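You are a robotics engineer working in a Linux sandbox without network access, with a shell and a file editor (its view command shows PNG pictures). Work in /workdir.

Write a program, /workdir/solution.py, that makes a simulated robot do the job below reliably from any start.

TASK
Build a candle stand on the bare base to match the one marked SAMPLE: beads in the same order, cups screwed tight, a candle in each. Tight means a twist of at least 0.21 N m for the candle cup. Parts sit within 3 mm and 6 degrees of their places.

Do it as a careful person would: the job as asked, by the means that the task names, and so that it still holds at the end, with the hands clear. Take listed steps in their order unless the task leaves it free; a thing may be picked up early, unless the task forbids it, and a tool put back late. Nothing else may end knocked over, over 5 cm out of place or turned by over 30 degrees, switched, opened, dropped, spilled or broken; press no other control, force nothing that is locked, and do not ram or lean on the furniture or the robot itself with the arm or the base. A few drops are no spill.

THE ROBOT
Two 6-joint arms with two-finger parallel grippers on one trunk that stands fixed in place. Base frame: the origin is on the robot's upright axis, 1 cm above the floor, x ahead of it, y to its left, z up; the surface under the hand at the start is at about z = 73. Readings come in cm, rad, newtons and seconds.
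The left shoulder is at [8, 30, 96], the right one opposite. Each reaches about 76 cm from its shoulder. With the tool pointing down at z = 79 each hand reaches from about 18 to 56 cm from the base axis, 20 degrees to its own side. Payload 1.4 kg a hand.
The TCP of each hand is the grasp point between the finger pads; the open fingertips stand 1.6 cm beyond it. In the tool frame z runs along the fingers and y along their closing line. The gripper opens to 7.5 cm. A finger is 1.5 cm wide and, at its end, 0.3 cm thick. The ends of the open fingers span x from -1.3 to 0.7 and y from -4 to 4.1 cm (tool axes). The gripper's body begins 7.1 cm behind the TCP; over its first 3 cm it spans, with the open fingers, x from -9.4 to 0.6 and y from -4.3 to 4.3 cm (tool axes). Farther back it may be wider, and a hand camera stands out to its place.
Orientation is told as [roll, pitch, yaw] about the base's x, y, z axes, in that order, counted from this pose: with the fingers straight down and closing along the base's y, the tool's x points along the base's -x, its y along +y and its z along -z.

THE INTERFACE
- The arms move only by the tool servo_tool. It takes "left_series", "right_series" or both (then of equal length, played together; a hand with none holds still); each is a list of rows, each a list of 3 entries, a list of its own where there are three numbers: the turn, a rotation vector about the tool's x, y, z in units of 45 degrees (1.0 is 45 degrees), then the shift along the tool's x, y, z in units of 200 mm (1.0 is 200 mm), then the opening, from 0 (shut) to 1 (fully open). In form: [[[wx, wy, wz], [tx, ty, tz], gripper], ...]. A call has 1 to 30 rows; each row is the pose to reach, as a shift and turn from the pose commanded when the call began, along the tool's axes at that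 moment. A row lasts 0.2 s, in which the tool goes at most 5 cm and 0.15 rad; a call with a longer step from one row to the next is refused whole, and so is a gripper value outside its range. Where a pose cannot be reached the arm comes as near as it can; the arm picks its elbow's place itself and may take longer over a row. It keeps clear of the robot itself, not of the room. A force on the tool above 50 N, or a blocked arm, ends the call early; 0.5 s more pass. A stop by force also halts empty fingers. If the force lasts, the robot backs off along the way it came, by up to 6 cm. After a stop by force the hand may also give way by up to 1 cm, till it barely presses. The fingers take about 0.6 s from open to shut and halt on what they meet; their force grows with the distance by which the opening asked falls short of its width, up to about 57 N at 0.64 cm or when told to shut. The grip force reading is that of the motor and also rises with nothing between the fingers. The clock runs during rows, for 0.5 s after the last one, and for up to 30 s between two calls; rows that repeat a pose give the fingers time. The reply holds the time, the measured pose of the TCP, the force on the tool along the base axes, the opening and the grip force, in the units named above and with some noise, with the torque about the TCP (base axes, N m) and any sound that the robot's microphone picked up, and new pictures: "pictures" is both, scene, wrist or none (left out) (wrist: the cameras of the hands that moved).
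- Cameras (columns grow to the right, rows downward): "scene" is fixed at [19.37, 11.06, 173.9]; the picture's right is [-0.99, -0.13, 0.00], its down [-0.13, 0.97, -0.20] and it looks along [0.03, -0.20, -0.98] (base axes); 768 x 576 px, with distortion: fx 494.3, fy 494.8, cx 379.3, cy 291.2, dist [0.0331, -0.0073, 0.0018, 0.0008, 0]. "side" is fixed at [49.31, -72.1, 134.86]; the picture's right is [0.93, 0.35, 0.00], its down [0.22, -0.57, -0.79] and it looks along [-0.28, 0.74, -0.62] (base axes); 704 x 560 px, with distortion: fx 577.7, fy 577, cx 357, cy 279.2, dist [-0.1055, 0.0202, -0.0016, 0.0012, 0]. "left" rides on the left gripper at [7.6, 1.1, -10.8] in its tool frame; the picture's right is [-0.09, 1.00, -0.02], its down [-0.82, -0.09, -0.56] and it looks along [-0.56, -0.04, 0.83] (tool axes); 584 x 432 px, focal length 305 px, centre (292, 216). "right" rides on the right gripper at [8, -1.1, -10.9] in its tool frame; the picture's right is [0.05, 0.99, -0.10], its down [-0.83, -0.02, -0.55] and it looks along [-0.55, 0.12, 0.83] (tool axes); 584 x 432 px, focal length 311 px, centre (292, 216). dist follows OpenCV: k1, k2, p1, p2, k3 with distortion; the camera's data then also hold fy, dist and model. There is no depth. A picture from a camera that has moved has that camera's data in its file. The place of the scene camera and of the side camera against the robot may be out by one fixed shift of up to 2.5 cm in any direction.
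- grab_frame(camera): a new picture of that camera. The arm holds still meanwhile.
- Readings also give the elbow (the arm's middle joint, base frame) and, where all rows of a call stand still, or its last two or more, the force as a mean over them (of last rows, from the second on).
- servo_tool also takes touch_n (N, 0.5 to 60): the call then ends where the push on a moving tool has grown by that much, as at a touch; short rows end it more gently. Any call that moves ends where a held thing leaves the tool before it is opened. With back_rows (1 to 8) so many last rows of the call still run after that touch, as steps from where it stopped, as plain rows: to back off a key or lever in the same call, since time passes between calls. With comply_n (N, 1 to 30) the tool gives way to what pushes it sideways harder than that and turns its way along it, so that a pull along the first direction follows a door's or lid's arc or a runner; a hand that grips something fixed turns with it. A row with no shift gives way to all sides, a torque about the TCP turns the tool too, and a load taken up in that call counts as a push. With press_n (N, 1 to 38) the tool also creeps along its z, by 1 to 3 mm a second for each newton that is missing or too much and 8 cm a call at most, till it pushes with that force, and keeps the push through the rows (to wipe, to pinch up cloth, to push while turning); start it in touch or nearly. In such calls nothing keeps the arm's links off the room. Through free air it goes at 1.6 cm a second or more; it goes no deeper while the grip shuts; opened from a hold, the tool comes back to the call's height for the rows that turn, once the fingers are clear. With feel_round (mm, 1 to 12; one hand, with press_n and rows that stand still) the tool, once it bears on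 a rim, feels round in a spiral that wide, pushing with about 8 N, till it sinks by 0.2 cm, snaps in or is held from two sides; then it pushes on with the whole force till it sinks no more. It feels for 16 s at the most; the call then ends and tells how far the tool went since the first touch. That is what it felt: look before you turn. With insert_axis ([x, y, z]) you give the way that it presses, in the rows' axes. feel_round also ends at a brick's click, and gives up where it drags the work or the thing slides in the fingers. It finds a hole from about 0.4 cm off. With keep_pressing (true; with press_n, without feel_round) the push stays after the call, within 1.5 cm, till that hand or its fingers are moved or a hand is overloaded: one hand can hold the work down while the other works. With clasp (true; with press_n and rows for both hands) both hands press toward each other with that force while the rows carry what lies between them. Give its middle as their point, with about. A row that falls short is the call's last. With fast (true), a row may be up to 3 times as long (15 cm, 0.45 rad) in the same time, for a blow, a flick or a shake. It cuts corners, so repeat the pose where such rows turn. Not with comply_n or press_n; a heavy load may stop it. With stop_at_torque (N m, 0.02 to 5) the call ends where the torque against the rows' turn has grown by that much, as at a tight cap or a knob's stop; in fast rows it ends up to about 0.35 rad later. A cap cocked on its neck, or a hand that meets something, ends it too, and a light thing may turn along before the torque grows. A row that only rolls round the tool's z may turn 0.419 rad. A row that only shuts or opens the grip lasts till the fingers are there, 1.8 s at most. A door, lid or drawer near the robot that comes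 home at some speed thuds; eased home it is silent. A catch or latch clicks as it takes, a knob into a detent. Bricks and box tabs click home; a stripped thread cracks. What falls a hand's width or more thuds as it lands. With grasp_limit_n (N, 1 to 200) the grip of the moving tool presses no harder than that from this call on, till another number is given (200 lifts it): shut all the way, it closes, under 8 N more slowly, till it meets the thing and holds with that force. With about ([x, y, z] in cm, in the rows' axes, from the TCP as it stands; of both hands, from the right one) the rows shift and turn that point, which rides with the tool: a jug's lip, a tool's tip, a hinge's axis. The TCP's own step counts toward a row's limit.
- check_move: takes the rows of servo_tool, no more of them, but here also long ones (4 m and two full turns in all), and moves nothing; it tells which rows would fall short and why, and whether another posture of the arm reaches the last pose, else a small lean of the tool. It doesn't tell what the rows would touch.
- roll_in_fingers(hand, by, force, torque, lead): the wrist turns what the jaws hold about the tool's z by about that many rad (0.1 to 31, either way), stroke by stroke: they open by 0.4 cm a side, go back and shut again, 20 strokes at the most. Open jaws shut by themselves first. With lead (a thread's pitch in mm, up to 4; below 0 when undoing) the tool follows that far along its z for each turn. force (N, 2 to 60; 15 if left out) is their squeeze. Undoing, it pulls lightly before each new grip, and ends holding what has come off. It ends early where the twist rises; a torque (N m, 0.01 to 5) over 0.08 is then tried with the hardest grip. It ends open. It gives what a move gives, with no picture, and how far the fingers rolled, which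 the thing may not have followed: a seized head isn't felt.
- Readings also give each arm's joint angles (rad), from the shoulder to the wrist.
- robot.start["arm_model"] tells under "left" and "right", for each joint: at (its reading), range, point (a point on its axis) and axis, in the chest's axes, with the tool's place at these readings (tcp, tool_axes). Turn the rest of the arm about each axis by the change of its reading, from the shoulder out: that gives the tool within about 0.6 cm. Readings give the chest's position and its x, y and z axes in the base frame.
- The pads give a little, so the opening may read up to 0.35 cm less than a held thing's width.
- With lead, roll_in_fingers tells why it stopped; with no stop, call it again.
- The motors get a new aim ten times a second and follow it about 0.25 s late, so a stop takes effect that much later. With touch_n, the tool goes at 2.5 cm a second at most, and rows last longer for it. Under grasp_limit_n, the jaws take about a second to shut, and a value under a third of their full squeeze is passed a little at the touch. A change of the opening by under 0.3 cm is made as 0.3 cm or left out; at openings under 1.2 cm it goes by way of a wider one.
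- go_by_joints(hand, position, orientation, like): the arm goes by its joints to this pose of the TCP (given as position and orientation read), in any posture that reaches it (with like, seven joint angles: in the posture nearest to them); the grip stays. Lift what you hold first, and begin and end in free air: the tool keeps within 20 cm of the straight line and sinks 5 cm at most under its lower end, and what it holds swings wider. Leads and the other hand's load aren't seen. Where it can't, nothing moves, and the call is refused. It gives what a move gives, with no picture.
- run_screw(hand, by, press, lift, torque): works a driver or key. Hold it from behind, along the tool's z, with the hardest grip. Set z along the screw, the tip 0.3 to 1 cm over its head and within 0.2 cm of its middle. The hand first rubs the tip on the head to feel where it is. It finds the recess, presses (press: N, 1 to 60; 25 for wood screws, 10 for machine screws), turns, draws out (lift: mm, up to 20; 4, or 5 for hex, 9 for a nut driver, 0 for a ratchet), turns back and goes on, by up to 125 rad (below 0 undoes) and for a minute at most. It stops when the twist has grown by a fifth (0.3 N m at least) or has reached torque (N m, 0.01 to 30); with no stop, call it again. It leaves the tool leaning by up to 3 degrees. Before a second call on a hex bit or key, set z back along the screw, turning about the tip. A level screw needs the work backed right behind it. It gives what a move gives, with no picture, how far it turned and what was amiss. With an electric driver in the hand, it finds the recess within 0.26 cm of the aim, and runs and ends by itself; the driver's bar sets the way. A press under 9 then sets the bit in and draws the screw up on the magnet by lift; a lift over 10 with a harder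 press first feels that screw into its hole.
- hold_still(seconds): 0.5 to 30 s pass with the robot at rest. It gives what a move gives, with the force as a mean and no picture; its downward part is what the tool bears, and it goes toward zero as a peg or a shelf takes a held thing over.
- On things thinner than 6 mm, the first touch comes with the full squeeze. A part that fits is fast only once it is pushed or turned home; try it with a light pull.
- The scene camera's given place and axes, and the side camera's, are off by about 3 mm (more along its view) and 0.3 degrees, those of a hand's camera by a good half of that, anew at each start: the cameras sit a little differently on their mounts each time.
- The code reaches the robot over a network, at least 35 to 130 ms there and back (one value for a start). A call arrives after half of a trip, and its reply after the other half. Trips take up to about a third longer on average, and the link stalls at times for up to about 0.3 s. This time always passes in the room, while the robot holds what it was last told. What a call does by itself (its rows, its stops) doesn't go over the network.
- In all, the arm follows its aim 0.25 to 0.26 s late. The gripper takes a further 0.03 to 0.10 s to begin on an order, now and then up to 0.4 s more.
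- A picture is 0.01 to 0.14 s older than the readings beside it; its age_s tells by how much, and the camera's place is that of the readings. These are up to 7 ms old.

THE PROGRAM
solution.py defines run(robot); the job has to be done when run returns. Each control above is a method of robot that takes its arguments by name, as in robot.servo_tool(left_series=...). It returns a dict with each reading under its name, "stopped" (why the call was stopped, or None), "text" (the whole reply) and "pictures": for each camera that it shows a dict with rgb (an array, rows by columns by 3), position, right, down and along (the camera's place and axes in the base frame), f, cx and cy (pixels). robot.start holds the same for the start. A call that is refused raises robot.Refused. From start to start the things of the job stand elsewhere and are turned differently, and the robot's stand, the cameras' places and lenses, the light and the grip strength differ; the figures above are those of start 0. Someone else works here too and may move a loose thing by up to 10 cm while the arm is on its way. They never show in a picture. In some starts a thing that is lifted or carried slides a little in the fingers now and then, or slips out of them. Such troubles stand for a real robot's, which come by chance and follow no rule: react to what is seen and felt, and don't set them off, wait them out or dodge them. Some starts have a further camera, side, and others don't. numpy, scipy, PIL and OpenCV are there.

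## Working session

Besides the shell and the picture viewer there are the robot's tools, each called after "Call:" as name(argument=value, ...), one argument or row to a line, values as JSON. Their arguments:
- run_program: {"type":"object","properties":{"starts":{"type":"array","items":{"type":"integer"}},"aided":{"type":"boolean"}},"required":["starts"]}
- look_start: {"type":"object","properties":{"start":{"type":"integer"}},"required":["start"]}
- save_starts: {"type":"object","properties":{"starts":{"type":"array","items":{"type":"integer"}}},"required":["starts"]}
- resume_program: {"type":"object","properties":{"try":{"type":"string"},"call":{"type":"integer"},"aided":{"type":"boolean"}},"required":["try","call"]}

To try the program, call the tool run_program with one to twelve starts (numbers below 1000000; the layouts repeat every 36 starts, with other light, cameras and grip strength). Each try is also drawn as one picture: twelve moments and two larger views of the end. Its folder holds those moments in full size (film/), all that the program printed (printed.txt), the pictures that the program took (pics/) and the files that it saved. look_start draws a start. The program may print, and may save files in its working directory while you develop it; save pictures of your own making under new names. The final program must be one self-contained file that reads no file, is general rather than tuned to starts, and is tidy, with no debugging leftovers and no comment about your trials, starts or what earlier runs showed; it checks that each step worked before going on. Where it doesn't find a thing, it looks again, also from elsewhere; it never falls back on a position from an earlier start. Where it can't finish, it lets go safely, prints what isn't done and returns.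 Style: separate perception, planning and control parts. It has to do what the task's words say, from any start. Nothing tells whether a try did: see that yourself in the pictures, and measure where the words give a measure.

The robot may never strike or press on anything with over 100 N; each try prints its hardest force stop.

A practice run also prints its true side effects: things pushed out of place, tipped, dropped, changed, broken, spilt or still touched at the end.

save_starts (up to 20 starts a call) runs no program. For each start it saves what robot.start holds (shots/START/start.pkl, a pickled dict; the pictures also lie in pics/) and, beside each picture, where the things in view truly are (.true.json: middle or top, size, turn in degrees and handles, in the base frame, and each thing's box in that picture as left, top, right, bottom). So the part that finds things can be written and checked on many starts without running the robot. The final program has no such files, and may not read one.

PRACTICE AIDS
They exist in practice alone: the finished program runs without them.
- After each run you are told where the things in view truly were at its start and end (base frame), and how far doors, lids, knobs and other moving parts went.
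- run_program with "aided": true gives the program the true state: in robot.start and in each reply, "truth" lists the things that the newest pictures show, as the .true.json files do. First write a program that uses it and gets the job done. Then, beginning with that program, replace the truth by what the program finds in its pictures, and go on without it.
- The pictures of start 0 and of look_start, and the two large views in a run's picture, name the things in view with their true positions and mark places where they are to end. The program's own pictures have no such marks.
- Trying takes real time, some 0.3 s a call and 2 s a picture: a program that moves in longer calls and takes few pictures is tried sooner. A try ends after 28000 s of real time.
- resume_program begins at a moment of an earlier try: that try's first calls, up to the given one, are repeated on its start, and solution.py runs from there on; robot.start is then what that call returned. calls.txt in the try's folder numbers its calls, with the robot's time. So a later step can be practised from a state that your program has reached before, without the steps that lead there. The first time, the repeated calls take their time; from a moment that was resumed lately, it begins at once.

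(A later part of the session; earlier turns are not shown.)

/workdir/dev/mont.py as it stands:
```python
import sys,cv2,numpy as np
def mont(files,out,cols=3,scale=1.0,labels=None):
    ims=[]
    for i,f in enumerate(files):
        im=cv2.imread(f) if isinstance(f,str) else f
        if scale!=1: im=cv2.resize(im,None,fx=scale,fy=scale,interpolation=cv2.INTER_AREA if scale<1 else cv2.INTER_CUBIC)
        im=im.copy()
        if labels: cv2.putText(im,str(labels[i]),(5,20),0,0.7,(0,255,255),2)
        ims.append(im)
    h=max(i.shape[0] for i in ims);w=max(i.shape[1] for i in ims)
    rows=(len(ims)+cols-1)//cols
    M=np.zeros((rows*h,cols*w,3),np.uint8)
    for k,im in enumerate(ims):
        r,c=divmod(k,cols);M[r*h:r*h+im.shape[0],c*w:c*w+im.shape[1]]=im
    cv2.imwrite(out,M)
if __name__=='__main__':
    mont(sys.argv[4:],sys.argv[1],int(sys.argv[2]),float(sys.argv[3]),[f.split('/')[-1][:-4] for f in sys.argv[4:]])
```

```bash
cd /workdir && cat src/g_arm.py
```

```text
class Arm:
    """One arm's moves and looks, in true poses."""

    WIND_UP = np.array([0.02, 0.0, 0.0, 0.0, 0.03, 0.03])  # joint turns that take up the friction one way

    def __init__(self, body, planner):
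        self.body, self.planner = body, planner
        self.hand, self.scene, self.chain = planner.hand, planner.scene, planner.chain
        self.load = None
        self.lag = np.zeros(6)  # how far the joints come to rest off their command
        self.play = Pose(np.eye(3), np.zeros(3))  # how far the last view stood off the calibration
        self.last_look = body.pose(self.hand)
        self.idle_twists = [0.1]  # what the wrist reads while it turns a cup that runs freely

    @property
    def pose(self):
        return self.play @ self.scene.calibration.true_pose(self.hand, self.body.pose(self.hand))

    @property
    def width(self):
        return self.body.width(self.hand)

    def told(self, pose):
        return self.planner.told(self.play.inverse() @ pose)

    def aim(self, pose, wind_up=0.0, press=0.0):
        """The command that brings the tool to rest at this pose, or presses it down there (N)."""
        told = self.told(pose)
        q = self.chain.inverse(told)[0]
        led = q - self.lag + wind_up * self.WIND_UP
        if press:
            led = self.chain.within_limits(led + press * self.chain.give(q), 0.03)
        return self.planner.drawn_in(self.chain.forward(led)[0] @ self.chain.forward(q)[0].inverse() @ told, 0.1, 0.015)

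    def command(self, aims, step=3.0, spin=0.14, **options):
        """Goes straight from one command to the next. Returns why the robot stopped, or None."""
        rows = []
        for start, end in itertools.pairwise([self.body.command[self.hand], *aims]):
            distance, angle = start.gap(end)
            count = int(max(distance / step, angle / spin)) + 1
            rows += [start.toward(end, (k + 1) / count) for k in range(count)]
        return self.body.follow(self.hand, rows, **options)

    def move(self, poses, **options):
        stopped = self.command([self.aim(pose) for pose in poses], **options)
        if stopped:
            raise Setback(f"the {self.hand} arm stopped: {stopped}")

    def set_jaws(self, opening, squeeze=200):
        self.command([self.body.command[self.hand]] * 2, opening=opening, grasp_limit_n=squeeze)

    def travel(self, goal, opening=None):
        """Goes up, across and down to the goal, clear of everything on the table."""
        over_start, over_goal = self.planner.route(self.pose, goal, max(opening or 0, self.width), self.load)
        self.move([over_start, over_start, *self.planner.swing(over_start, over_goal), over_goal, goal],
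                  step=3.8, opening=opening)

    def learn_lag(self, goal, gain):
        miss = self.chain.inverse(self.body.pose(self.hand))[0] - self.chain.inverse(self.told(goal))[0]
        self.lag = np.clip(self.lag + gain * miss, -0.12, 0.12)

    def settle(self, goal, tolerance, tries=4, may_touch=False):
        """Comes down on the goal, always the same way, till the fingertips rest within tolerance.

        Where they may touch something, they aren't pressed much harder for staying too high.
        """
        above = goal.shifted(1.8 * UP)
        for attempt in range(tries):
            stopped = self.command([self.aim(above), self.aim(above, 1), self.aim(above, 1), self.aim(above),
                                    self.aim(goal)], step=1.0)
            if stopped:
                raise Setback(f"the {self.hand} arm stopped: {stopped}")
            miss = self.pose.to_world(2 * UP) - goal.to_world(2 * UP)
            if norm(miss) > 3.5:
                raise Setback(f"the {self.hand} hand doesn't get to its place")
            self.learn_lag(goal.shifted(may_touch * max(miss[2] - 0.12, 0) * UP), 0.5 if attempt else 0.7)
            log('    settle', miss, self.lag / DEG)  #DBG
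            if norm(miss * [1, 1, 0.5]) < tolerance:
                break

    def snap(self):
        view = View(self.body.picture(self.hand), self.hand, self.body.mounts[self.hand], self.body.joints(self.hand))
        view.true_tool, view.pose = self.pose, self.scene.calibration.camera_on(self.pose, view)
        return view

    def look(self, base_shift=0.0, pivot=None):
        """Takes a view into the scene. Returns it, and how well each known thing showed."""
        view = self.snap()
        distance, angle = view.tool.gap(self.last_look)
        if self.load and self.load.kind in SHAPES:
            self.track_load(view)
        self.hide_hand(view)
        scores = self.scene.update(view, distance > 4 or angle > 15 * DEG, base_shift, pivot)
        self.last_look = view.tool
        self.play = view.true_tool @ self.scene.calibration.true_pose(self.hand, view.tool).inverse()
        probe('look', self, view, scores)  #DBG
        return view, scores

    def hide_hand(self, view):
        view.cover_shelf(self.chain.shelf)
        view.cover_fingers(self.width)
        if self.load:
            hull = 1.06 * load_balls(self.load.kind, self.scene.scale)[:, :3]
            view.cover((view.true_tool @ self.load.pose).to_world(hull))

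    def track_load(self, view):
        """Notes where the part in the hand sits, if it has slid or swung between the fingers."""
        load = self.load
        (slid, slide), (swung, swing) = (match_held(view, SHAPES[load.kind], load.pose, self.scene.scale, freely)
                                         for freely in (False, True))
        if swing.score > max(0.36, slide.score + 0.15) and (slide.score < 0.25 or swung.gap(load.pose)[1] > 5 * DEG):
            log('  SWUNG', swung.p - load.pose.p, turn_vector(swung.R @ load.pose.R.T) / DEG, swing.score)  #DBG
            load.pose = swung
        elif slide.score > 0.27 and norm(slid.p - load.pose.p) > 0.15:
            log('  SLID', slid.p - load.pose.p, '%.2f' % slide.score)  #DBG
            load.pose = slid

    def holds(self, kind):
        """Whether the shut fingers stand as far apart as such a thing is wide."""
        if kind == "base":
            return 0.12 < self.width < 0.8
        return -0.5 < self.width - 2 * self.scene.scale * SHAPES[kind].radius < 0.25

    def check_parts(self, unsure=None):
        """Makes sure that the parts in plain sight are at their spots. Returns how well each one showed."""
        scene, (view, scores) = self.scene, self.look()
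        for part in scene.parts:
            foot = scene.foot(part.spot)
            missing = part is not unsure and scores[part] is not None and scores[part] < 0.16 and part.score > 0.4
            if missing and norm(view.pose.p - foot) < 32 and not part.lying:
                if in_plain_sight(view.pose.p, foot, part.shape.height, scene.posts([part])):
                    raise Setback(f"a {part.kind} is not where it was")
        return scores

    def shows(self, target):
        return (self.check_parts(target)[target] or 0) > 0.28

    def shows_from_afar(self, target):
        self.travel(self.planner.outlook(target.spot.xy), FULL_OPENING)
        return self.shows(target)

    def pick(self, part, grasp):
        """Takes a part off the table and notes how it sits between the fingers."""
        scene, opening = self.scene, opening_for(part.kind, self.scene.scale)
        reach = grasp.p - scene.foot(part.spot)
        hover = self.planner.hover(grasp, 9.0 - reach[2])
        self.travel(hover, opening)
        if not self.shows(part):
            if not self.shows_from_afar(part):
                raise Setback(f"the {part.kind} is not where it was")
            self.travel(hover, opening)
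        for rise, tolerance in ((0.8, 0.25), (0.0, 0.18), (0.0, 0.15)):
            self.settle(Pose(grasp.R, scene.foot(part.spot) + reach + rise * UP), tolerance, 3, may_touch=not rise)
            self.check_parts()
            if norm(self.pose.p - scene.foot(part.spot) - reach) < 0.22:
                break
        self.set_jaws(0.0, SQUEEZES[part.kind])
        scene.parts.remove(part)
        log('  width %.2f' % self.width)  #DBG
        if not self.holds(part.kind) or norm(self.pose.p - scene.foot(part.spot) - reach) > 1.1:
            raise Setback(f"the fingers missed the {part.kind}")
        self.command([self.body.command[self.hand].shifted(0.6 * grasp.R[2, 2] ** 3 * UP)])
        view = self.snap()
        foot, match = match_standing(view, part.shape, scene.foot(part.spot), scene.scale, 0.4)
        if match.score < 0.25 and part.kind in BEAD_TINTS and not part.lying and grasp.R[2, 2] < -0.99:
            raise Setback(f"the {part.kind} doesn't stand upright")
        if match.score > 0.33:
            part.spot = Spot(foot[:2], part.spot.yaw)
        rise = (foot[2] - scene.table) * (match.score > 0.33)
        self.load = Load(part.kind, self.pose.inverse() @ scene.pose_of(part).shifted(rise * UP))
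        probe('look', self, view, {})  #DBG
        log('  held', self.load.pose.p, '%.2f' % match.score)  #DBG

    def let_go(self, rise):
        """Opens the fingers and draws them straight up."""
        here = self.pose
        self.set_jaws(self.width + 1.9)
        self.load = None
        self.move([here.shifted(rise * UP)], step=1.5)

    def withdraw(self, height):
        """Rises clear of the work. Keeps hold of a loose part, and lets go of anything else."""
        if self.load and not self.holds(self.load.kind):
            self.load = None
        if self.load and self.load.kind == "base":
            lifted = (self.pose @ self.load.pose).p[2] - self.scene.table
            self.command([self.aim(self.pose.shifted(-lifted * UP))], 0.5)
            self.load, self.lag = None, np.zeros(6)
        if not self.load and self.body.opening[self.hand] < self.width - 0.1:
            self.command([self.aim(self.pose)])
            self.set_jaws(self.width + 1.9)
        way = [self.pose.shifted(rise * UP) for rise in np.arange(0, max(height - self.pose.p[2], 0) + 1, 1.9)]
        if self.command([self.aim(pose) for pose in way], 2.0):
            upright = Pose(attitude(self.planner.azimuth(self.pose.p)), way[-1].p)
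            self.body.go_by_joints(self.hand, self.planner.drawn_in(upright, 2.0))
        self.lag = np.zeros(6)

    def go_to_rest(self):
        """Swings out of the way, from high above the table."""
        if self.command([self.aim(pose) for pose in self.planner.swing(self.pose, self.planner.rest)], step=3.8):
            self.body.go_by_joints(self.hand, self.planner.rest)

    def put(self, place, tilt=0):
        """Sets the part in the hand down on the table."""
        scene, kind = self.scene, self.load.kind

        def load():
            return self.load.laid(scene.scale, tilt)

        def placing():
            if pose := self.planner.placing(load(), place, opening_for(kind, scene.scale), scene.posts()):
                return pose.shifted((scene.table - place[2]) * UP)
            raise Setback(f"there is no room to put the {kind} down")

        self.travel(placing().shifted(4 * UP))
        self.look()
        pose = placing()
        self.settle(pose.shifted(0.4 * UP), 0.25, 2)
        self.move([pose.shifted(-0.12 * UP)], step=0.3)
        rest = self.pose @ load().pose
        part = Part(kind, Spot(rest.p[:2], bearing(rest.R[:, 0])), tilt)
        self.let_go(4.0)
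        scene.parts.append(part)
        if not (self.shows(part) or self.shows_from_afar(part)):
            raise Setback(f"the {kind} doesn't stand where it was put")

    def move_base(self, grasp, site):
        """Carries the base by its middle rod to the site."""
        scene = self.scene
        hold = scene.calibration.frame(scene.base).inverse() @ grasp
        self.travel(self.planner.hover(grasp, 5.0), opening_for("base", 1))
        for tolerance in (0.25, 0.15):
            if (self.look()[1][scene.base] or 0) < 0.35:
                raise Setback("the base is not where it was")
            self.settle(scene.calibration.frame(scene.base) @ hold, tolerance, 3)
        self.set_jaws(0.0)
        log('  width %.2f' % self.width)  #DBG
        if not self.holds("base"):
            raise Setback("the fingers missed the rod")
        start, end = (scene.calibration.frame(spot) @ hold for spot in (scene.base, site))
        scene.base, self.load, unloaded = None, Load("base", hold.inverse()), self.lag
        for _ in range(7):
            self.move([start.shifted(2 * UP)], step=1.0)
            self.learn_lag(start.shifted(2 * UP), 0.9)
            log('    lift', self.pose.p - start.p, self.lag / DEG)  #DBG
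            if self.pose.p[2] > start.p[2] + 1.2:
                break
        self.travel(end.shifted(2.5 * UP))
        self.learn_lag(end.shifted(2.5 * UP), 0.9)
        log('    there', self.pose.p - end.p, self.lag / DEG)  #DBG
        self.move([end], step=0.5)
        self.lag = unloaded
        self.move([end], step=0.5)
        log('    down', self.pose.p - end.p)  #DBG
        frame = self.pose @ self.load.pose
        self.let_go(5.5)
        scene.base = Spot(frame.p[:2], bearing(frame.R[:, 0]))
        self.travel(self.planner.outlook(site.xy), FULL_OPENING)
        if (self.look(1.5)[1][scene.base] or 0) < 0.3:
            raise Setback("the base doesn't stand where it was put")


class Wrench:
    """A hand that has hold of a cup on its rod. It presses the cup down and turns it clockwise.

    The press lets the table's friction keep the base from turning along.
    """

    # twists in N m beyond the wrist's own friction; the task's measure is 0.21, the rest is reserve
    SEATED, TIGHT, AMPLE = 0.11, 0.255, 0.34

    def __init__(self, arm, axis, sweep):
        self.arm, self.start, self.axis, self.sweep = arm, arm.pose, axis, sweep
        self.angle = self.depth = self.force = 0.0

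    def _aim(self, angle):
        swing = turn(-angle * UP)
        return self.arm.aim(Pose(swing, self.axis - swing @ self.axis - self.depth * UP) @ self.start, press=self.force)

    def bear_down(self, force, depth=0.0):
        """Commands that force, with the hand that far below where it took hold."""
        self.force, self.depth = force, depth
        self.arm.command([self._aim(self.angle)], step=1.2, spin=0.06)

    def press(self, force):
        for _ in range(4):
            missing = force - self.arm.body.push(self.arm.hand)
            if abs(missing) < 2.5:
                break
            self.bear_down(np.clip(self.force + missing, 0, force + 8))
        probe('cup', 'press', self)  #DBG

    def turn_to(self, angle, **options):
        """Returns whether the turn was stopped on the way."""
        angles = np.linspace(self.angle, angle, min(int((angle - self.angle) / 0.11) + 2, Body.MOST_ROWS + 1))
        stopped = self.arm.command([self._aim(each) for each in angles[1:]], **options)
        turned = angle_about(UP, self.arm.pose.R[:, 0], self.start.R[:, 0])
        self.angle = wrap(turned - np.pi / 2) + np.pi / 2 if stopped else angle
        probe('cup', 'stop' if stopped else 'turn', self)  #DBG
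        if stopped:
            self.bear_down(self.force, self.depth)
        return bool(stopped)

    def has_caught(self):
        """Turns the cup into its thread and tries with a light pull whether it holds."""
        self.bear_down(0.0, 1.0)
        self.turn_to(self.sweep, stop_at_torque=0.25)
        low = self.arm.pose.p[2]
        self.bear_down(0.0, self.start.p[2] - low - 1.1)
        log('  pull %.2f' % (self.arm.pose.p[2] - low))  #DBG
        return self.arm.pose.p[2] - low < 0.4

    def run_down(self):
        """Turns the cup on through the sweep. Returns the twist that it took once seated, or 0."""
        for torque in (0.14, 0.17, 0.2):
            self.press(18)
            if not self.turn_to(self.sweep, stop_at_torque=torque):
                self.arm.idle_twists.append(self.arm.body.twist(self.arm.hand))
            if self.sweep - self.angle < 32 * DEG:
                break
            if (twist := self.pull_tight()) > self.SEATED:
                return twist
        return 0.0

    def pull_tight(self):
        """Turns on in small steps under a firm press, till the twist is ample or the base gives way."""
        friction, twists, best = np.median(self.arm.idle_twists), [0.0], 0.0
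        self.press(30)
        for count in range(7):
            self.turn_to(self.angle + 3.5 * DEG)
            twists.append(self.arm.body.twist(self.arm.hand) - friction)
            best = max(best, np.mean(twists[-2:]))
            if best > self.AMPLE or (count > 2 and best < self.SEATED):
                break
        log('  twist %.2f friction %.2f' % (best, friction))  #DBG
        return best


class Builder:
    """The work on the stand, done by one arm with the fingers straight down."""

    # where, in steps beside the aim, a part is tried in turn
    TRIES = ((0, 0), (0, 0), (1, 0), (-1, 0), (0, 1), (0, -1), (2, 0), (-2, 0), (1, 1), (-1, 1), (1, -1), (-1, -1))

    def __init__(self, arm):
        self.arm, self.scene, self.planner = arm, arm.scene, arm.planner

    def sight_base(self, shift=0.4, pivot=None):
        view, scores = self.arm.look(shift, pivot)
        if (scores[self.scene.base] or 0) < 0.27:
            raise Setback("the base is not where it was")
        return view

    def over(self, load, point, yaw, height):
        """The tool's pose that has the load's foot that high over a point of the stand."""
        return self.planner.placings(load, self.scene.on_stand(self.scene.base, point) + height * UP, [yaw])[yaw]

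    def stroke(self, load, rod):
        """The yaw at which a turn of a cup begins, and the angle that it can sweep."""
        ends = self.planner.stroke_range(load, rod)
        if ends is None:
            raise Setback("there is no room to turn the cup")
        return ends[0], (ends[0] - ends[1]) * DEG

    def insert(self, mouth, yaw, least_depth, accept=lambda: True):
        """Brings the part in the hand onto a rod's tip, or into a cup."""
        arm, scene, load = self.arm, self.scene, self.arm.load

        def offset():
            return self.over(load, mouth, yaw, 0).R.T @ ((arm.pose @ load.pose).p - scene.on_stand(scene.base, mouth))

        def look():
            self.sight_base()
            if not arm.holds(load.kind):
                raise Setback(f"the {load.kind} has left the fingers")
            if load.pose.R[2, 2] > -np.cos(12 * DEG):
                raise Setback(f"the {load.kind} has swung in the fingers")

        arm.travel(self.over(load, mouth, yaw, 3.2))
        look()
        depths = []
        for steps in self.TRIES:
            aside = 0.13 * np.r_[steps, 0]
            for _ in range(3):
                goal = self.over(load, mouth, yaw, 0.45)
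                arm.settle(goal.shifted(goal.R @ aside), 0.07, 5)
                look()
                log('   poised', offset())  #DBG
                if norm((offset() - aside)[:2]) < 0.09:
                    break
            poised = arm.pose
            step_down = arm.aim(poised.shifted((offset()[2] - 0.85) * UP)) @ arm.aim(poised).inverse()
            arm.command([step_down @ arm.body.command[arm.hand]], step=0.35)
            before = offset()  #DBG
            look()
            log('  peck', load.kind, before, offset())  #DBG
            depths.append(offset()[2])
            if depths[-1] > min(least_depth, min(depths) + least_depth + 0.15) and accept():
                return
            lifted = arm.pose.shifted(2 * UP)
            arm.move([lifted, *self.planner.swing(lifted, poised.shifted(UP))], step=0.7)
        raise Setback(f"the {load.kind} doesn't go on")

    def stack(self, rod):
        """Leads the bead in the hand down the rod, or stands the candle in the rod's cup."""
        arm, scene, load = self.arm, self.scene, self.arm.load
        level, yaw = len(scene.stacks[rod]), self.planner.stacking_yaw(load, rod)
        mouth = mouth_of(rod, level)
        self.insert(mouth, yaw, 0.45)
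        way = scene.scale * (mouth - seat_of(rod, level))[2]
        way = min(way + (0.6 if load.kind == "candle" else -0.1), LONGEST_PASS)
        arm.move([self.over(load, mouth, yaw, -depth) for depth in np.linspace(0.85, way, int(way) + 1)[1:]], step=1.0)
        log('  lowered', arm.pose.p - self.over(load, mouth, yaw, -way).p)  #DBG
        arm.let_go(way + 2.5)

    def start_cup(self, rod):
        """Sets the cup in the hand on the rod and turns it till its thread has caught."""
        arm, scene, mouth = self.arm, self.scene, mouth_of(rod, ROD_BEADS[rod])
        yaw, sweep = self.stroke(arm.load, rod)
        self.insert(mouth, yaw, 0.12, lambda: Wrench(arm, scene.on_stand(scene.base, mouth), sweep).has_caught())
        arm.move([arm.pose])
        arm.let_go(3.5)

    def is_on(self, rod, kind):
        """Looks, from several sides if need be, whether a part of that kind tops the rod's stack."""
        arm, scene = self.arm, self.scene
        level = len(scene.stacks[rod])
        load = Load(kind, self.planner.grip_pose(kind, np.zeros(3), 0.0, 0.0).inverse())
        for yaw in (None, 30, -30):
            if yaw is not None:
                arm.travel(self.planner.drawn_in(self.over(load, mouth_of(rod, level), yaw, 5.0)))
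            score = scene.sight_stacked(self.sight_base(), rod, level, kind)
            log('  on %s %.2f' % (kind, score))  #DBG
            if score > 0.3:
                return True
        return False

    def tighten(self, rod):
        """Screws the rod's cup down, stroke by stroke, till it is tight."""
        arm, scene, seat = self.arm, self.scene, seat_of(rod, ROD_BEADS[rod])
        cup = Load("cup", self.planner.grip_pose("cup", np.zeros(3), 0.0, 0.0).inverse())
        yaw, sweep = self.stroke(cup, rod)
        arm.travel(self.over(cup, seat, yaw, 3.0), opening_for("cup", scene.scale))
        self.sight_base(1.0)
        slips = 0
        for _ in range(int(1800 * DEG / sweep) + 2):
            arm.settle(self.over(cup, seat, yaw, 0.1), 0.18, 2)
            arm.set_jaws(0.0)
            if not arm.holds("cup"):
                raise Setback("the fingers missed the cup")
            wrench = Wrench(arm, scene.on_stand(scene.base, seat), sweep)
            twist = wrench.run_down()
            wrench.angle -= 3 * DEG * (twist > 0)
            wrench.bear_down(0.0)
            if twist > Wrench.TIGHT:
                arm.let_go(4.0)
                return
            arm.set_jaws(opening_for("cup", scene.scale))
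            yaws = np.linspace(yaw - wrench.angle / DEG, yaw, 12)
            arm.move([self.over(cup, seat, each, 0.3) for each in yaws], spin=0.4, fast=True)
            self.sight_base(1.0, rod if twist else None)
            slips += twist > 0
            if slips > 1:
                raise Setback("the base turns along before the cup is tight")
        raise Setback("the cup doesn't come tight")
```

```bash
cd /workdir && cat src/h_job.py; ls runs/033_start236; grep -n "" runs/033_start236/out.txt | tail -90 | cut -c1-220
```

```text
class Job:
    """Takes the steps that the stand still needs, and looks again after each setback."""

    # azimuth, distance from the shoulder, height, lean and yaw of each hand for the survey
    OUTLOOKS = ((50, 24, 98, 0, -100), (36, 31, 98, 5, 10), (-15, 21, 98, 0, 100), (-35, 33, 98, 0, 70),
                (-52, 26, 98, 0, 15), (-22, 24, 98, 0, -20), (9, 26, 98, 0, 0), (-18, 34, 98, 5, 5),
                (-48, 38, 98, 10, 0), (-32, 42, 98, 18, 10), (-28, 50, 101, 24, -45), (-2, 50, 101, 24, 0),
                (22, 44, 98, 15, -10), (13, 36, 98, 6, -10), (4, 32, 98, 0, -70))
    PATIENCE = 5  # setbacks without any progress
    MOST_STEPS = 70  # between two surveys

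    def __init__(self, robot):
        self.body, self.troubles = Body(robot), (Setback, robot.Refused)
        self.scene = Scene(self.body.chains, 74.0)
        self.planners = {hand: ArmPlanner(hand, self.scene, self.body.mounts[hand]) for hand in HANDS}
        self.arms = {hand: Arm(self.body, self.planners[hand]) for hand in HANDS}
        self.wanted = self.builder = self.active = None
        self.surveys = 0
        self.tight = set()  # rods whose cups are tight
        self.offered = None  # (rod, kind, surveys so far) of a part on its way to a rod, till it is seen there

    def use(self, hand):
        """The arm of that hand, once the other one is out of the way."""
        if self.active and self.active.hand != hand:
            self.active.travel(self.active.planner.rest)
        self.active = self.arms.get(hand)
        return self.active

    def loaded(self):
        """An arm that holds a part, or None."""
        return next((arm for arm in self.arms.values() if arm.load), None)

    def clear_hands(self):
        for arm in self.arms.values():
            arm.withdraw(97)
        for arm in self.arms.values():
            arm.go_to_rest()
        self.active = None

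    def look_around(self):
        """Views of the whole table from both hands, from somewhat different places each time."""
        self.clear_hands()
        views, change = [], (0, 1, -1)[self.surveys % 3]
        self.surveys += 1
        for arm in self.arms.values():
            for azimuth, distance, height, lean, yaw in self.OUTLOOKS:
                goal = arm.planner.polar(azimuth + 4 * change, distance, height, lean, yaw + 12 * change)
                arm.move(arm.planner.swing(arm.pose, goal), step=3.8, opening=None if arm.load else FULL_OPENING)
                views.append(arm.snap())
                arm.hide_hand(views[-1])
            arm.go_to_rest()
        return views

    def survey(self):
        scene, views = self.scene, self.look_around()
        if self.wanted is None:
            scene.calibrate(views)
            scene.survey(views)
            beads = scene.read_sample(views)
            if not all(itertools.chain(*beads)):
                raise Setback("the sample's beads couldn't all be seen")
            self.wanted = [stack + ["cup", "candle"] for stack in beads]
            scene.calibration.keep_scale()
        else:
            needed = [step for _, step in self.steps_left() if step in SHAPES]
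            if self.loaded() and self.loaded().load.kind in needed:
                needed.remove(self.loaded().load.kind)
            scene.survey(views, needed)
        probe('survey', self)  #DBG

    def put_aside(self, arm):
        """Stands a part that is still in the hand on a free place, to take it afresh."""
        scene, planner = self.scene, arm.planner
        near = Part(arm.load.kind, Spot(planner.polar(-10, 35, 0).p[:2]))
        for place in free_places(planner, planner, near)[::3]:
            if planner.placing(arm.load, place, opening_for(near.kind, scene.scale), scene.posts()):
                return self.use(arm.hand).put(place)
        raise Setback(f"there is no room to put the {near.kind} down")

    def fetch(self, part, planner, keep_off=None):
        plan = plan_fetch(self.planners, planner, part, keep_off)
        if plan is None:
            raise Setback(f"no hand can get at the {part.kind}")
        part.spot.yaw = plan.yaw
        log('FETCH', part.kind, part.tilt, plan.tilt, plan.hand, part.spot.xy, plan.place, 'lean %.0f' % (np.arccos(min(1, -plan.grasp.R[2, 2])) / DEG))  #DBG
        self.use(plan.hand).pick(part, plan.grasp)
        self.active.put(plan.place, plan.tilt)

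    def site_base(self):
        """Has the base stand where one arm can work on all of its rods."""
        scene = self.scene
        for planner, site in base_sites(self.planners)[:30]:
            if site is scene.base:
                self.builder = Builder(self.arms[planner.hand])
                return
            if plan_base_move(self.planners, site):
                for part in [part for part in scene.parts if plate_distance(site, part.spot.xy) < 3.3]:
                    self.fetch(part, planner, site)
                hand, grasp = plan_base_move(self.planners, site)
                log('BASE', hand, scene.base, site, 'lean %.0f' % (np.arccos(min(1, -grasp.R[2, 2])) / DEG))  #DBG
                self.use(hand).move_base(grasp, site)
                return
        raise Setback("the base can't be brought within reach")

    def steps_left(self):
        """(rod, step) still to do: beads, cups, then candles, the middle rod last."""
        steps = []
        for rod in (0, 2, 1):
            kinds = self.wanted[rod][len(self.scene.stacks[rod]):]
            steps += [(rod, step) for step in kinds[:-1] + ["tighten"] * (rod not in self.tight) + kinds[-1:]]
        return sorted(steps, key=lambda step: (step[1] == "candle", step[1] in ("cup", "tighten")))

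    def candidates(self, kind):
        """The loose parts of a kind, the nearest first; faint ones only if they are needed."""
        needed = sum(step == kind for _, step in self.steps_left())
        parts = sorted((part for part in self.scene.parts if part.kind == kind), key=lambda part: -part.score)
        return sorted(parts[:needed] + [part for part in parts[needed:] if part.score > 0.5],
                      key=lambda part: self.builder.planner.distance(part.spot.xy))

    def add_part(self, rod, kind):
        """Sets a part on the rod, or brings one within the builder's reach."""
        planner, parts = self.builder.planner, self.candidates(kind)
        if not parts:
            raise Setback(f"no {kind} was found")
        for part in parts:
            if grasp := plan_grasp(planner, part):
                break
        else:
            return self.fetch(parts[0], planner)
        log('ADD', rod, kind, planner.hand, part.spot.xy, 't %.0f' % self.body.reading['t'])  #DBG
        self.use(planner.hand).pick(part, grasp)
        self.offered = rod, kind, self.surveys
        if kind == "cup":
            self.builder.start_cup(rod)
        else:
            self.builder.stack(rod)

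    def check_offered(self):
        rod, kind, surveys = self.offered
        self.use(self.builder.arm.hand)
        seen, self.offered = self.builder.is_on(rod, kind), None
        if seen:
            self.scene.stacks[rod].append(kind)
        elif surveys == self.surveys:
            raise Setback(f"the {kind} isn't on its rod")

    def tighten(self, rod):
        self.use(self.builder.arm.hand)
        self.builder.tighten(rod)
        self.tight.add(rod)
        self.builder.sight_base(1.0, rod)

    def take_step(self):
        """Does the next thing that is to be done. Returns False when there is none."""
        probe('step', self)  #DBG
        if self.loaded():
            self.offered = None
            self.put_aside(self.loaded())
        elif self.offered:
            self.check_offered()
        elif not self.builder:
            self.site_base()
        elif not self.steps_left():
            return False
        elif self.steps_left()[0][1] == "tighten":
            self.tighten(self.steps_left()[0][0])
        else:
            self.add_part(*self.steps_left()[0])
        return True

    def run(self):
        setbacks = collections.Counter()
        while max(setbacks.values(), default=0) < self.PATIENCE:
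            try:
                self.survey()
                if all(self.take_step() for _ in range(self.MOST_STEPS)):
                    raise Setback("the work makes no headway")
                break
            except self.troubles as setback:
                print(f"Looking again: {setback}.")
                log('SETBACK', setback)  #DBG
                setbacks[len(self.tight) + sum(map(len, self.scene.stacks))] += 1
        self.finish()

    def finish(self):
        """Leaves the hands empty and clear of the work, and tells what isn't done."""
        for _ in range(3):
            with contextlib.suppress(*self.troubles):
                self.clear_hands()
                if not self.loaded():
                    break
                self.put_aside(self.loaded())
        if self.wanted is None:
            print("Not done: nothing was built, as the base and the sample could not be made out.")
        elif self.steps_left():
            print("Not done: " + ", ".join(f"{step} (rod {rod + 1})" for rod, step in self.steps_left()) + ".")
        else:
            print("Done: the stand matches the sample.")
        log('LEFT', self.wanted and self.steps_left())  #DBG


def run(robot):
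    Job(robot).run()
built.py
calls.txt
ck110.pkl
ck111.pkl
ck131.pkl
ck132.pkl
ck157.pkl
ck158.pkl
ck178.pkl
ck179.pkl
ck210.pkl
ck211.pkl
ck231.pkl
ck252.pkl
ck253.pkl
ck270.pkl
ck294.pkl
ck295.pkl
ck326.pkl
ck327.pkl
ck351.pkl
ck352.pkl
ck405.pkl
ck441.pkl
ck512.pkl
ck578.pkl
ck644.pkl
ck66.pkl
ck710.pkl
ck88.pkl
film
film.png
out.txt
pics
printed.txt
rec.pkl
solution.py
views.pkl
351:   cup #396 press 167 d 0.0 dz -0.76 [2.6, 0.5, 29.0] -0.19 T 81.1 8.0 0 [43.0, 29.7] -173.0 0
352:   cup #397 turn 171 d 0.0 dz -0.80 [2.1, 1.8, 29.4] 0.24 T 81.1 7.0 0 [43.0, 29.7] -173.0 0
353:   cup #398 turn 174 d 0.0 dz -0.80 [3.1, 0.1, 29.0] 0.35 T 81.1 5.0 0 [43.0, 29.7] -173.0 0
354:   cup #399 turn 178 d 0.0 dz -0.76 [4.6, -1.6, 29.3] 0.35 T 81.1 1.0 0 [43.0, 29.7] -173.0 0
355:   cup #400 turn 181 d 0.0 dz -0.81 [7.5, 0.7, 30.6] 0.39 T 81.1 -2.0 0 [43.0, 29.7] -173.0 0
356:   cup #401 turn 185 d 0.0 dz -0.71 [5.1, -2.1, 29.2] 0.51 T 81.1 -5.0 0 [43.0, 29.7] -173.0 0
357:  twist 0.40 friction 0.05
358:   align [-0.19 -0.1   0.07] 0.51
359:   look #405 base 0.50 n 1 play [0.01 0.   0.01] tb 73.82 sc 1.005
360:step #405
361:ADD 2 cup left [49.93  2.37] t 717
362:   align [-0.12  0.38 -0.15] 0.77
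363:   look #407 base None n 1 play [-0.13 -0.14  0.02] tb 73.87 sc 1.005
364:    settle [ 0.29 -0.24 -0.22] [-0.17  1.02 -2.66  1.27 -0.06  0.63]
365:    settle [ 0.11  0.14 -0.22] [-0.35  1.2  -2.78  1.23 -0.28  0.63]
366:   align [-0.05 -0.26  0.17] 0.73
367:   look #410 base None n 1 play [-0.04  0.01 -0.03] tb 73.83 sc 1.005
368:    settle [ 0.06 -0.07  0.11] [-0.3   0.97 -2.5   0.95 -0.18  0.7 ]
369:   look #412 base None n 1 play [-0.    0.01 -0.01] tb 73.82 sc 1.005
370:  width 3.57
371:   look #415 base None n 0 play [-0.04 -0.    0.01] tb 73.82 sc 1.005
372:  held [-0.21  0.01  1.99] 0.49
373:   align [-0.14  0.23  0.17] 0.60
374:   look #418 base 0.52 n 1 play [-0.03  0.01 -0.09] tb 73.81 sc 1.005
375:    settle [-0.88 -0.12 -0.44] [-0.24  0.27 -0.55  0.16 -0.06  1.  ]
376:    settle [-0.12 -0.1  -0.08] [-0.18  0.07 -0.09 -0.19 -0.05  0.97]
377:    settle [-0.05 -0.07 -0.03] [-0.13  0.11 -0.13 -0.1  -0.05  1.01]
378:    settle [-0.15  0.01  0.07] [-0.14 -0.12  0.18 -0.2  -0.04  1.11]
379:    settle [-0.06  0.04 -0.13] [-0.18 -0.03  0.18 -0.19 -0.04  1.05]
380:   look #424 base 0.49 n 1 play [-0.02  0.01 -0.05] tb 73.80 sc 1.005
381:   poised [-0.12  0.1  -0.3 ]
382:    settle [ 0.06 -0.06  0.  ] [-0.14 -0.15  0.39 -0.47 -0.1   1.23]
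383:    settle [-0.02  0.04  0.16] [-0.12 -0.06  0.02 -0.04  0.02  1.1 ]
384:    settle [ 0.08 -0.08 -0.01] [-0.09  0.09 -0.22  0.1  -0.05  1.03]
385:    settle [-0.17 -0.01 -0.1 ] [-0.13 -0.12  0.28 -0.26 -0.11  0.96]
386:    settle [0.02 0.23 0.03] [-0.22  0.06 -0.09  0.08  0.02  0.87]
387:   look #430 base 0.48 n 1 play [-0.01  0.01 -0.01] tb 73.80 sc 1.005
388:   poised [-0.25 -0.08 -0.48]
389:    settle [ 0.08  0.01 -0.05] [-0.2  -0.    0.09 -0.26  0.07  0.91]
390:    settle [-0.04 -0.02  0.08] [-0.21 -0.15  0.26 -0.36  0.01  0.88]
391:   look #433 base 0.49 n 1 play [-0.    0.   -0.01] tb 73.82 sc 1.005
392:   poised [ 0.03  0.06 -0.52]
393:   look #435 base 0.47 n 1 play [-0.    0.01 -0.01] tb 73.79 sc 1.005
394:  peck cup [0.03 0.07 0.54] [0.02 0.08 0.54]
395:   cup #437 turn 200 d 1.0 dz 0.01 [-3.7, -0.5, 4.7] 0.05 T 81.8 39.0 1 [43.0, 29.7] -173.0 0
396:  pull 0.21
397:step #441
398:   align [-0.02 -0.16  0.11] 0.60
399:   look #442 base 0.45 n 1 play [-0.01  0.   -0.04] tb 73.76 sc 1.005
400:  on cup 0.05
401:   align [0.05 0.26 0.1 ] 0.70
402:   look #444 base 0.55 n 1 play [-0.02  0.   -0.03] tb 73.60 sc 1.005
403:  on cup 0.09
404:   align [ 0.04 -0.25  0.12] 0.63
405:   look #446 base 0.46 n 1 play [-0.01 -0.   -0.01] tb 73.61 sc 1.005
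406:  on cup 0.08
407:SETBACK the cup isn't on its rod
408:plate True [0.43]
409:stand 0.46
410:plate False [0.38 0.57]
411:stand 0.07
412:stand 0.40
413:SURVEY #512 5 ca0.76 ca0.76 ca0.72 cu0.52 cu0.44 <20 [54.5  35.75]> cpcc/mpcmcc/cpcc tb 73.67 sc 1.005
414:step #512
415:SETBACK no hand can get at the cup
416:plate True [0.44]
417:stand 0.40
418:plate False [0.38 0.59]
419:stand 0.11
420:stand 0.47
421:SURVEY #578 5 ca0.79 ca0.77 ca0.76 cu0.49 cu0.45 <20 [54.65 35.75]> cpcc/mpcmcc/cpcc tb 73.56 sc 1.005
422:step #578
423:SETBACK no hand can get at the cup
424:plate True [0.42]
425:stand 0.41
426:plate False [0.59]
427:stand 0.41
428:SURVEY #644 5 ca0.79 ca0.77 ca0.77 cu0.54 cu0.39 <20 [54.65 35.6 ]> cpcc/mpcmcc/cpcc tb 73.66 sc 1.005
429:step #644
430:SETBACK no hand can get at the cup
431:plate True [0.42]
432:stand 0.43
433:plate False [0.39 0.58]
434:stand 0.07
435:stand 0.43
436:SURVEY #710 5 ca0.77 ca0.77 ca0.71 cu0.53 cu0.42 <20 [54.5  35.75]> cpcc/mpcmcc/cpcc tb 73.71 sc 1.005
437:step #710
438:SETBACK no hand can get at the cup
439:LEFT [(2, 'cup'), (2, 'tighten'), (1, 'cup'), (1, 'tighten'), (0, 'candle'), (2, 'candle'), (1, 'candle')]
440:END calls 714 t 1288 real 1723
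```

```bash
cd /workdir && sed -n 428,448p runs/033_start236/calls.txt | cut -c1-420; ls runs/033_start236/pics | tail -200 | head -5; cat dev/pm.py; cat dev/pm2.py; ls runs/033_start236/pics | awk -F_ '$1>=410 && $1<=447'
```

```text
428 761.2 s servo_tool
429 763.2 s servo_tool
430 763.4 s grab_frame
431 765.8 s servo_tool
432 767.8 s servo_tool
433 768.0 s grab_frame
434 769.8 s servo_tool
435 769.9 s grab_frame
436 771.1 s servo_tool
437 777.8 s servo_tool
438 778.8 s servo_tool
439 779.6 s servo_tool
440 780.9 s servo_tool
441 782.1 s servo_tool
442 782.2 s grab_frame
443 788.0 s servo_tool
444 788.1 s grab_frame
445 791.7 s servo_tool
446 791.8 s grab_frame
447 794.1 s servo_tool
448 794.9 s servo_tool
543_right.json
543_right.png
545_right.json
545_right.png
547_right.json
# montage of pictures by call range: pm.py RUN a b [step]
import sys,glob,os,cv2; sys.path.insert(0,'/workdir/dev')
from mont import mont
run='runs/'+sys.argv[1]; a,b=int(sys.argv[2]),int(sys.argv[3]); st=int(sys.argv[4]) if len(sys.argv)>4 else 1
G=[int(l.split()[0]) for l in open(run+'/calls.txt') if 'grab_frame' in l]
F=sorted([f for f in glob.glob(run+'/pics/*.png') if not os.path.basename(f).startswith('000_')],key=lambda f:int(os.path.basename(f).split('_')[0]))
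sel=[(n,f) for n,f in zip(G,F) if a<=n<=b][::st][:30]
mont([cv2.imread(f) for n,f in sel],'view/a.png',5 if len(sel)>12 else 4 if len(sel)>6 else 3,.6 if len(sel)>12 else .75 if len(sel)>6 else 1,[n for n,f in sel])
import sys,glob,os,cv2; sys.path.insert(0,'/workdir/dev')
from mont import mont
run='runs/'+sys.argv[1]; N=list(map(int,sys.argv[2:]))
G=[int(l.split()[0]) for l in open(run+'/calls.txt') if 'grab_frame' in l]
F=sorted([f for f in glob.glob(run+'/pics/*.png') if not os.path.basename(f).startswith('000_')],key=lambda f:int(os.path.basename(f).split('_')[0]))
sel=[(n,f) for n,f in zip(G,F) if n in N]
mont([cv2.imread(f) for n,f in sel],'view/a.png',3,1,[n for n,f in sel])
416_left.json
416_left.png
425_left.json
425_left.png
435_left.json
435_left.png
```

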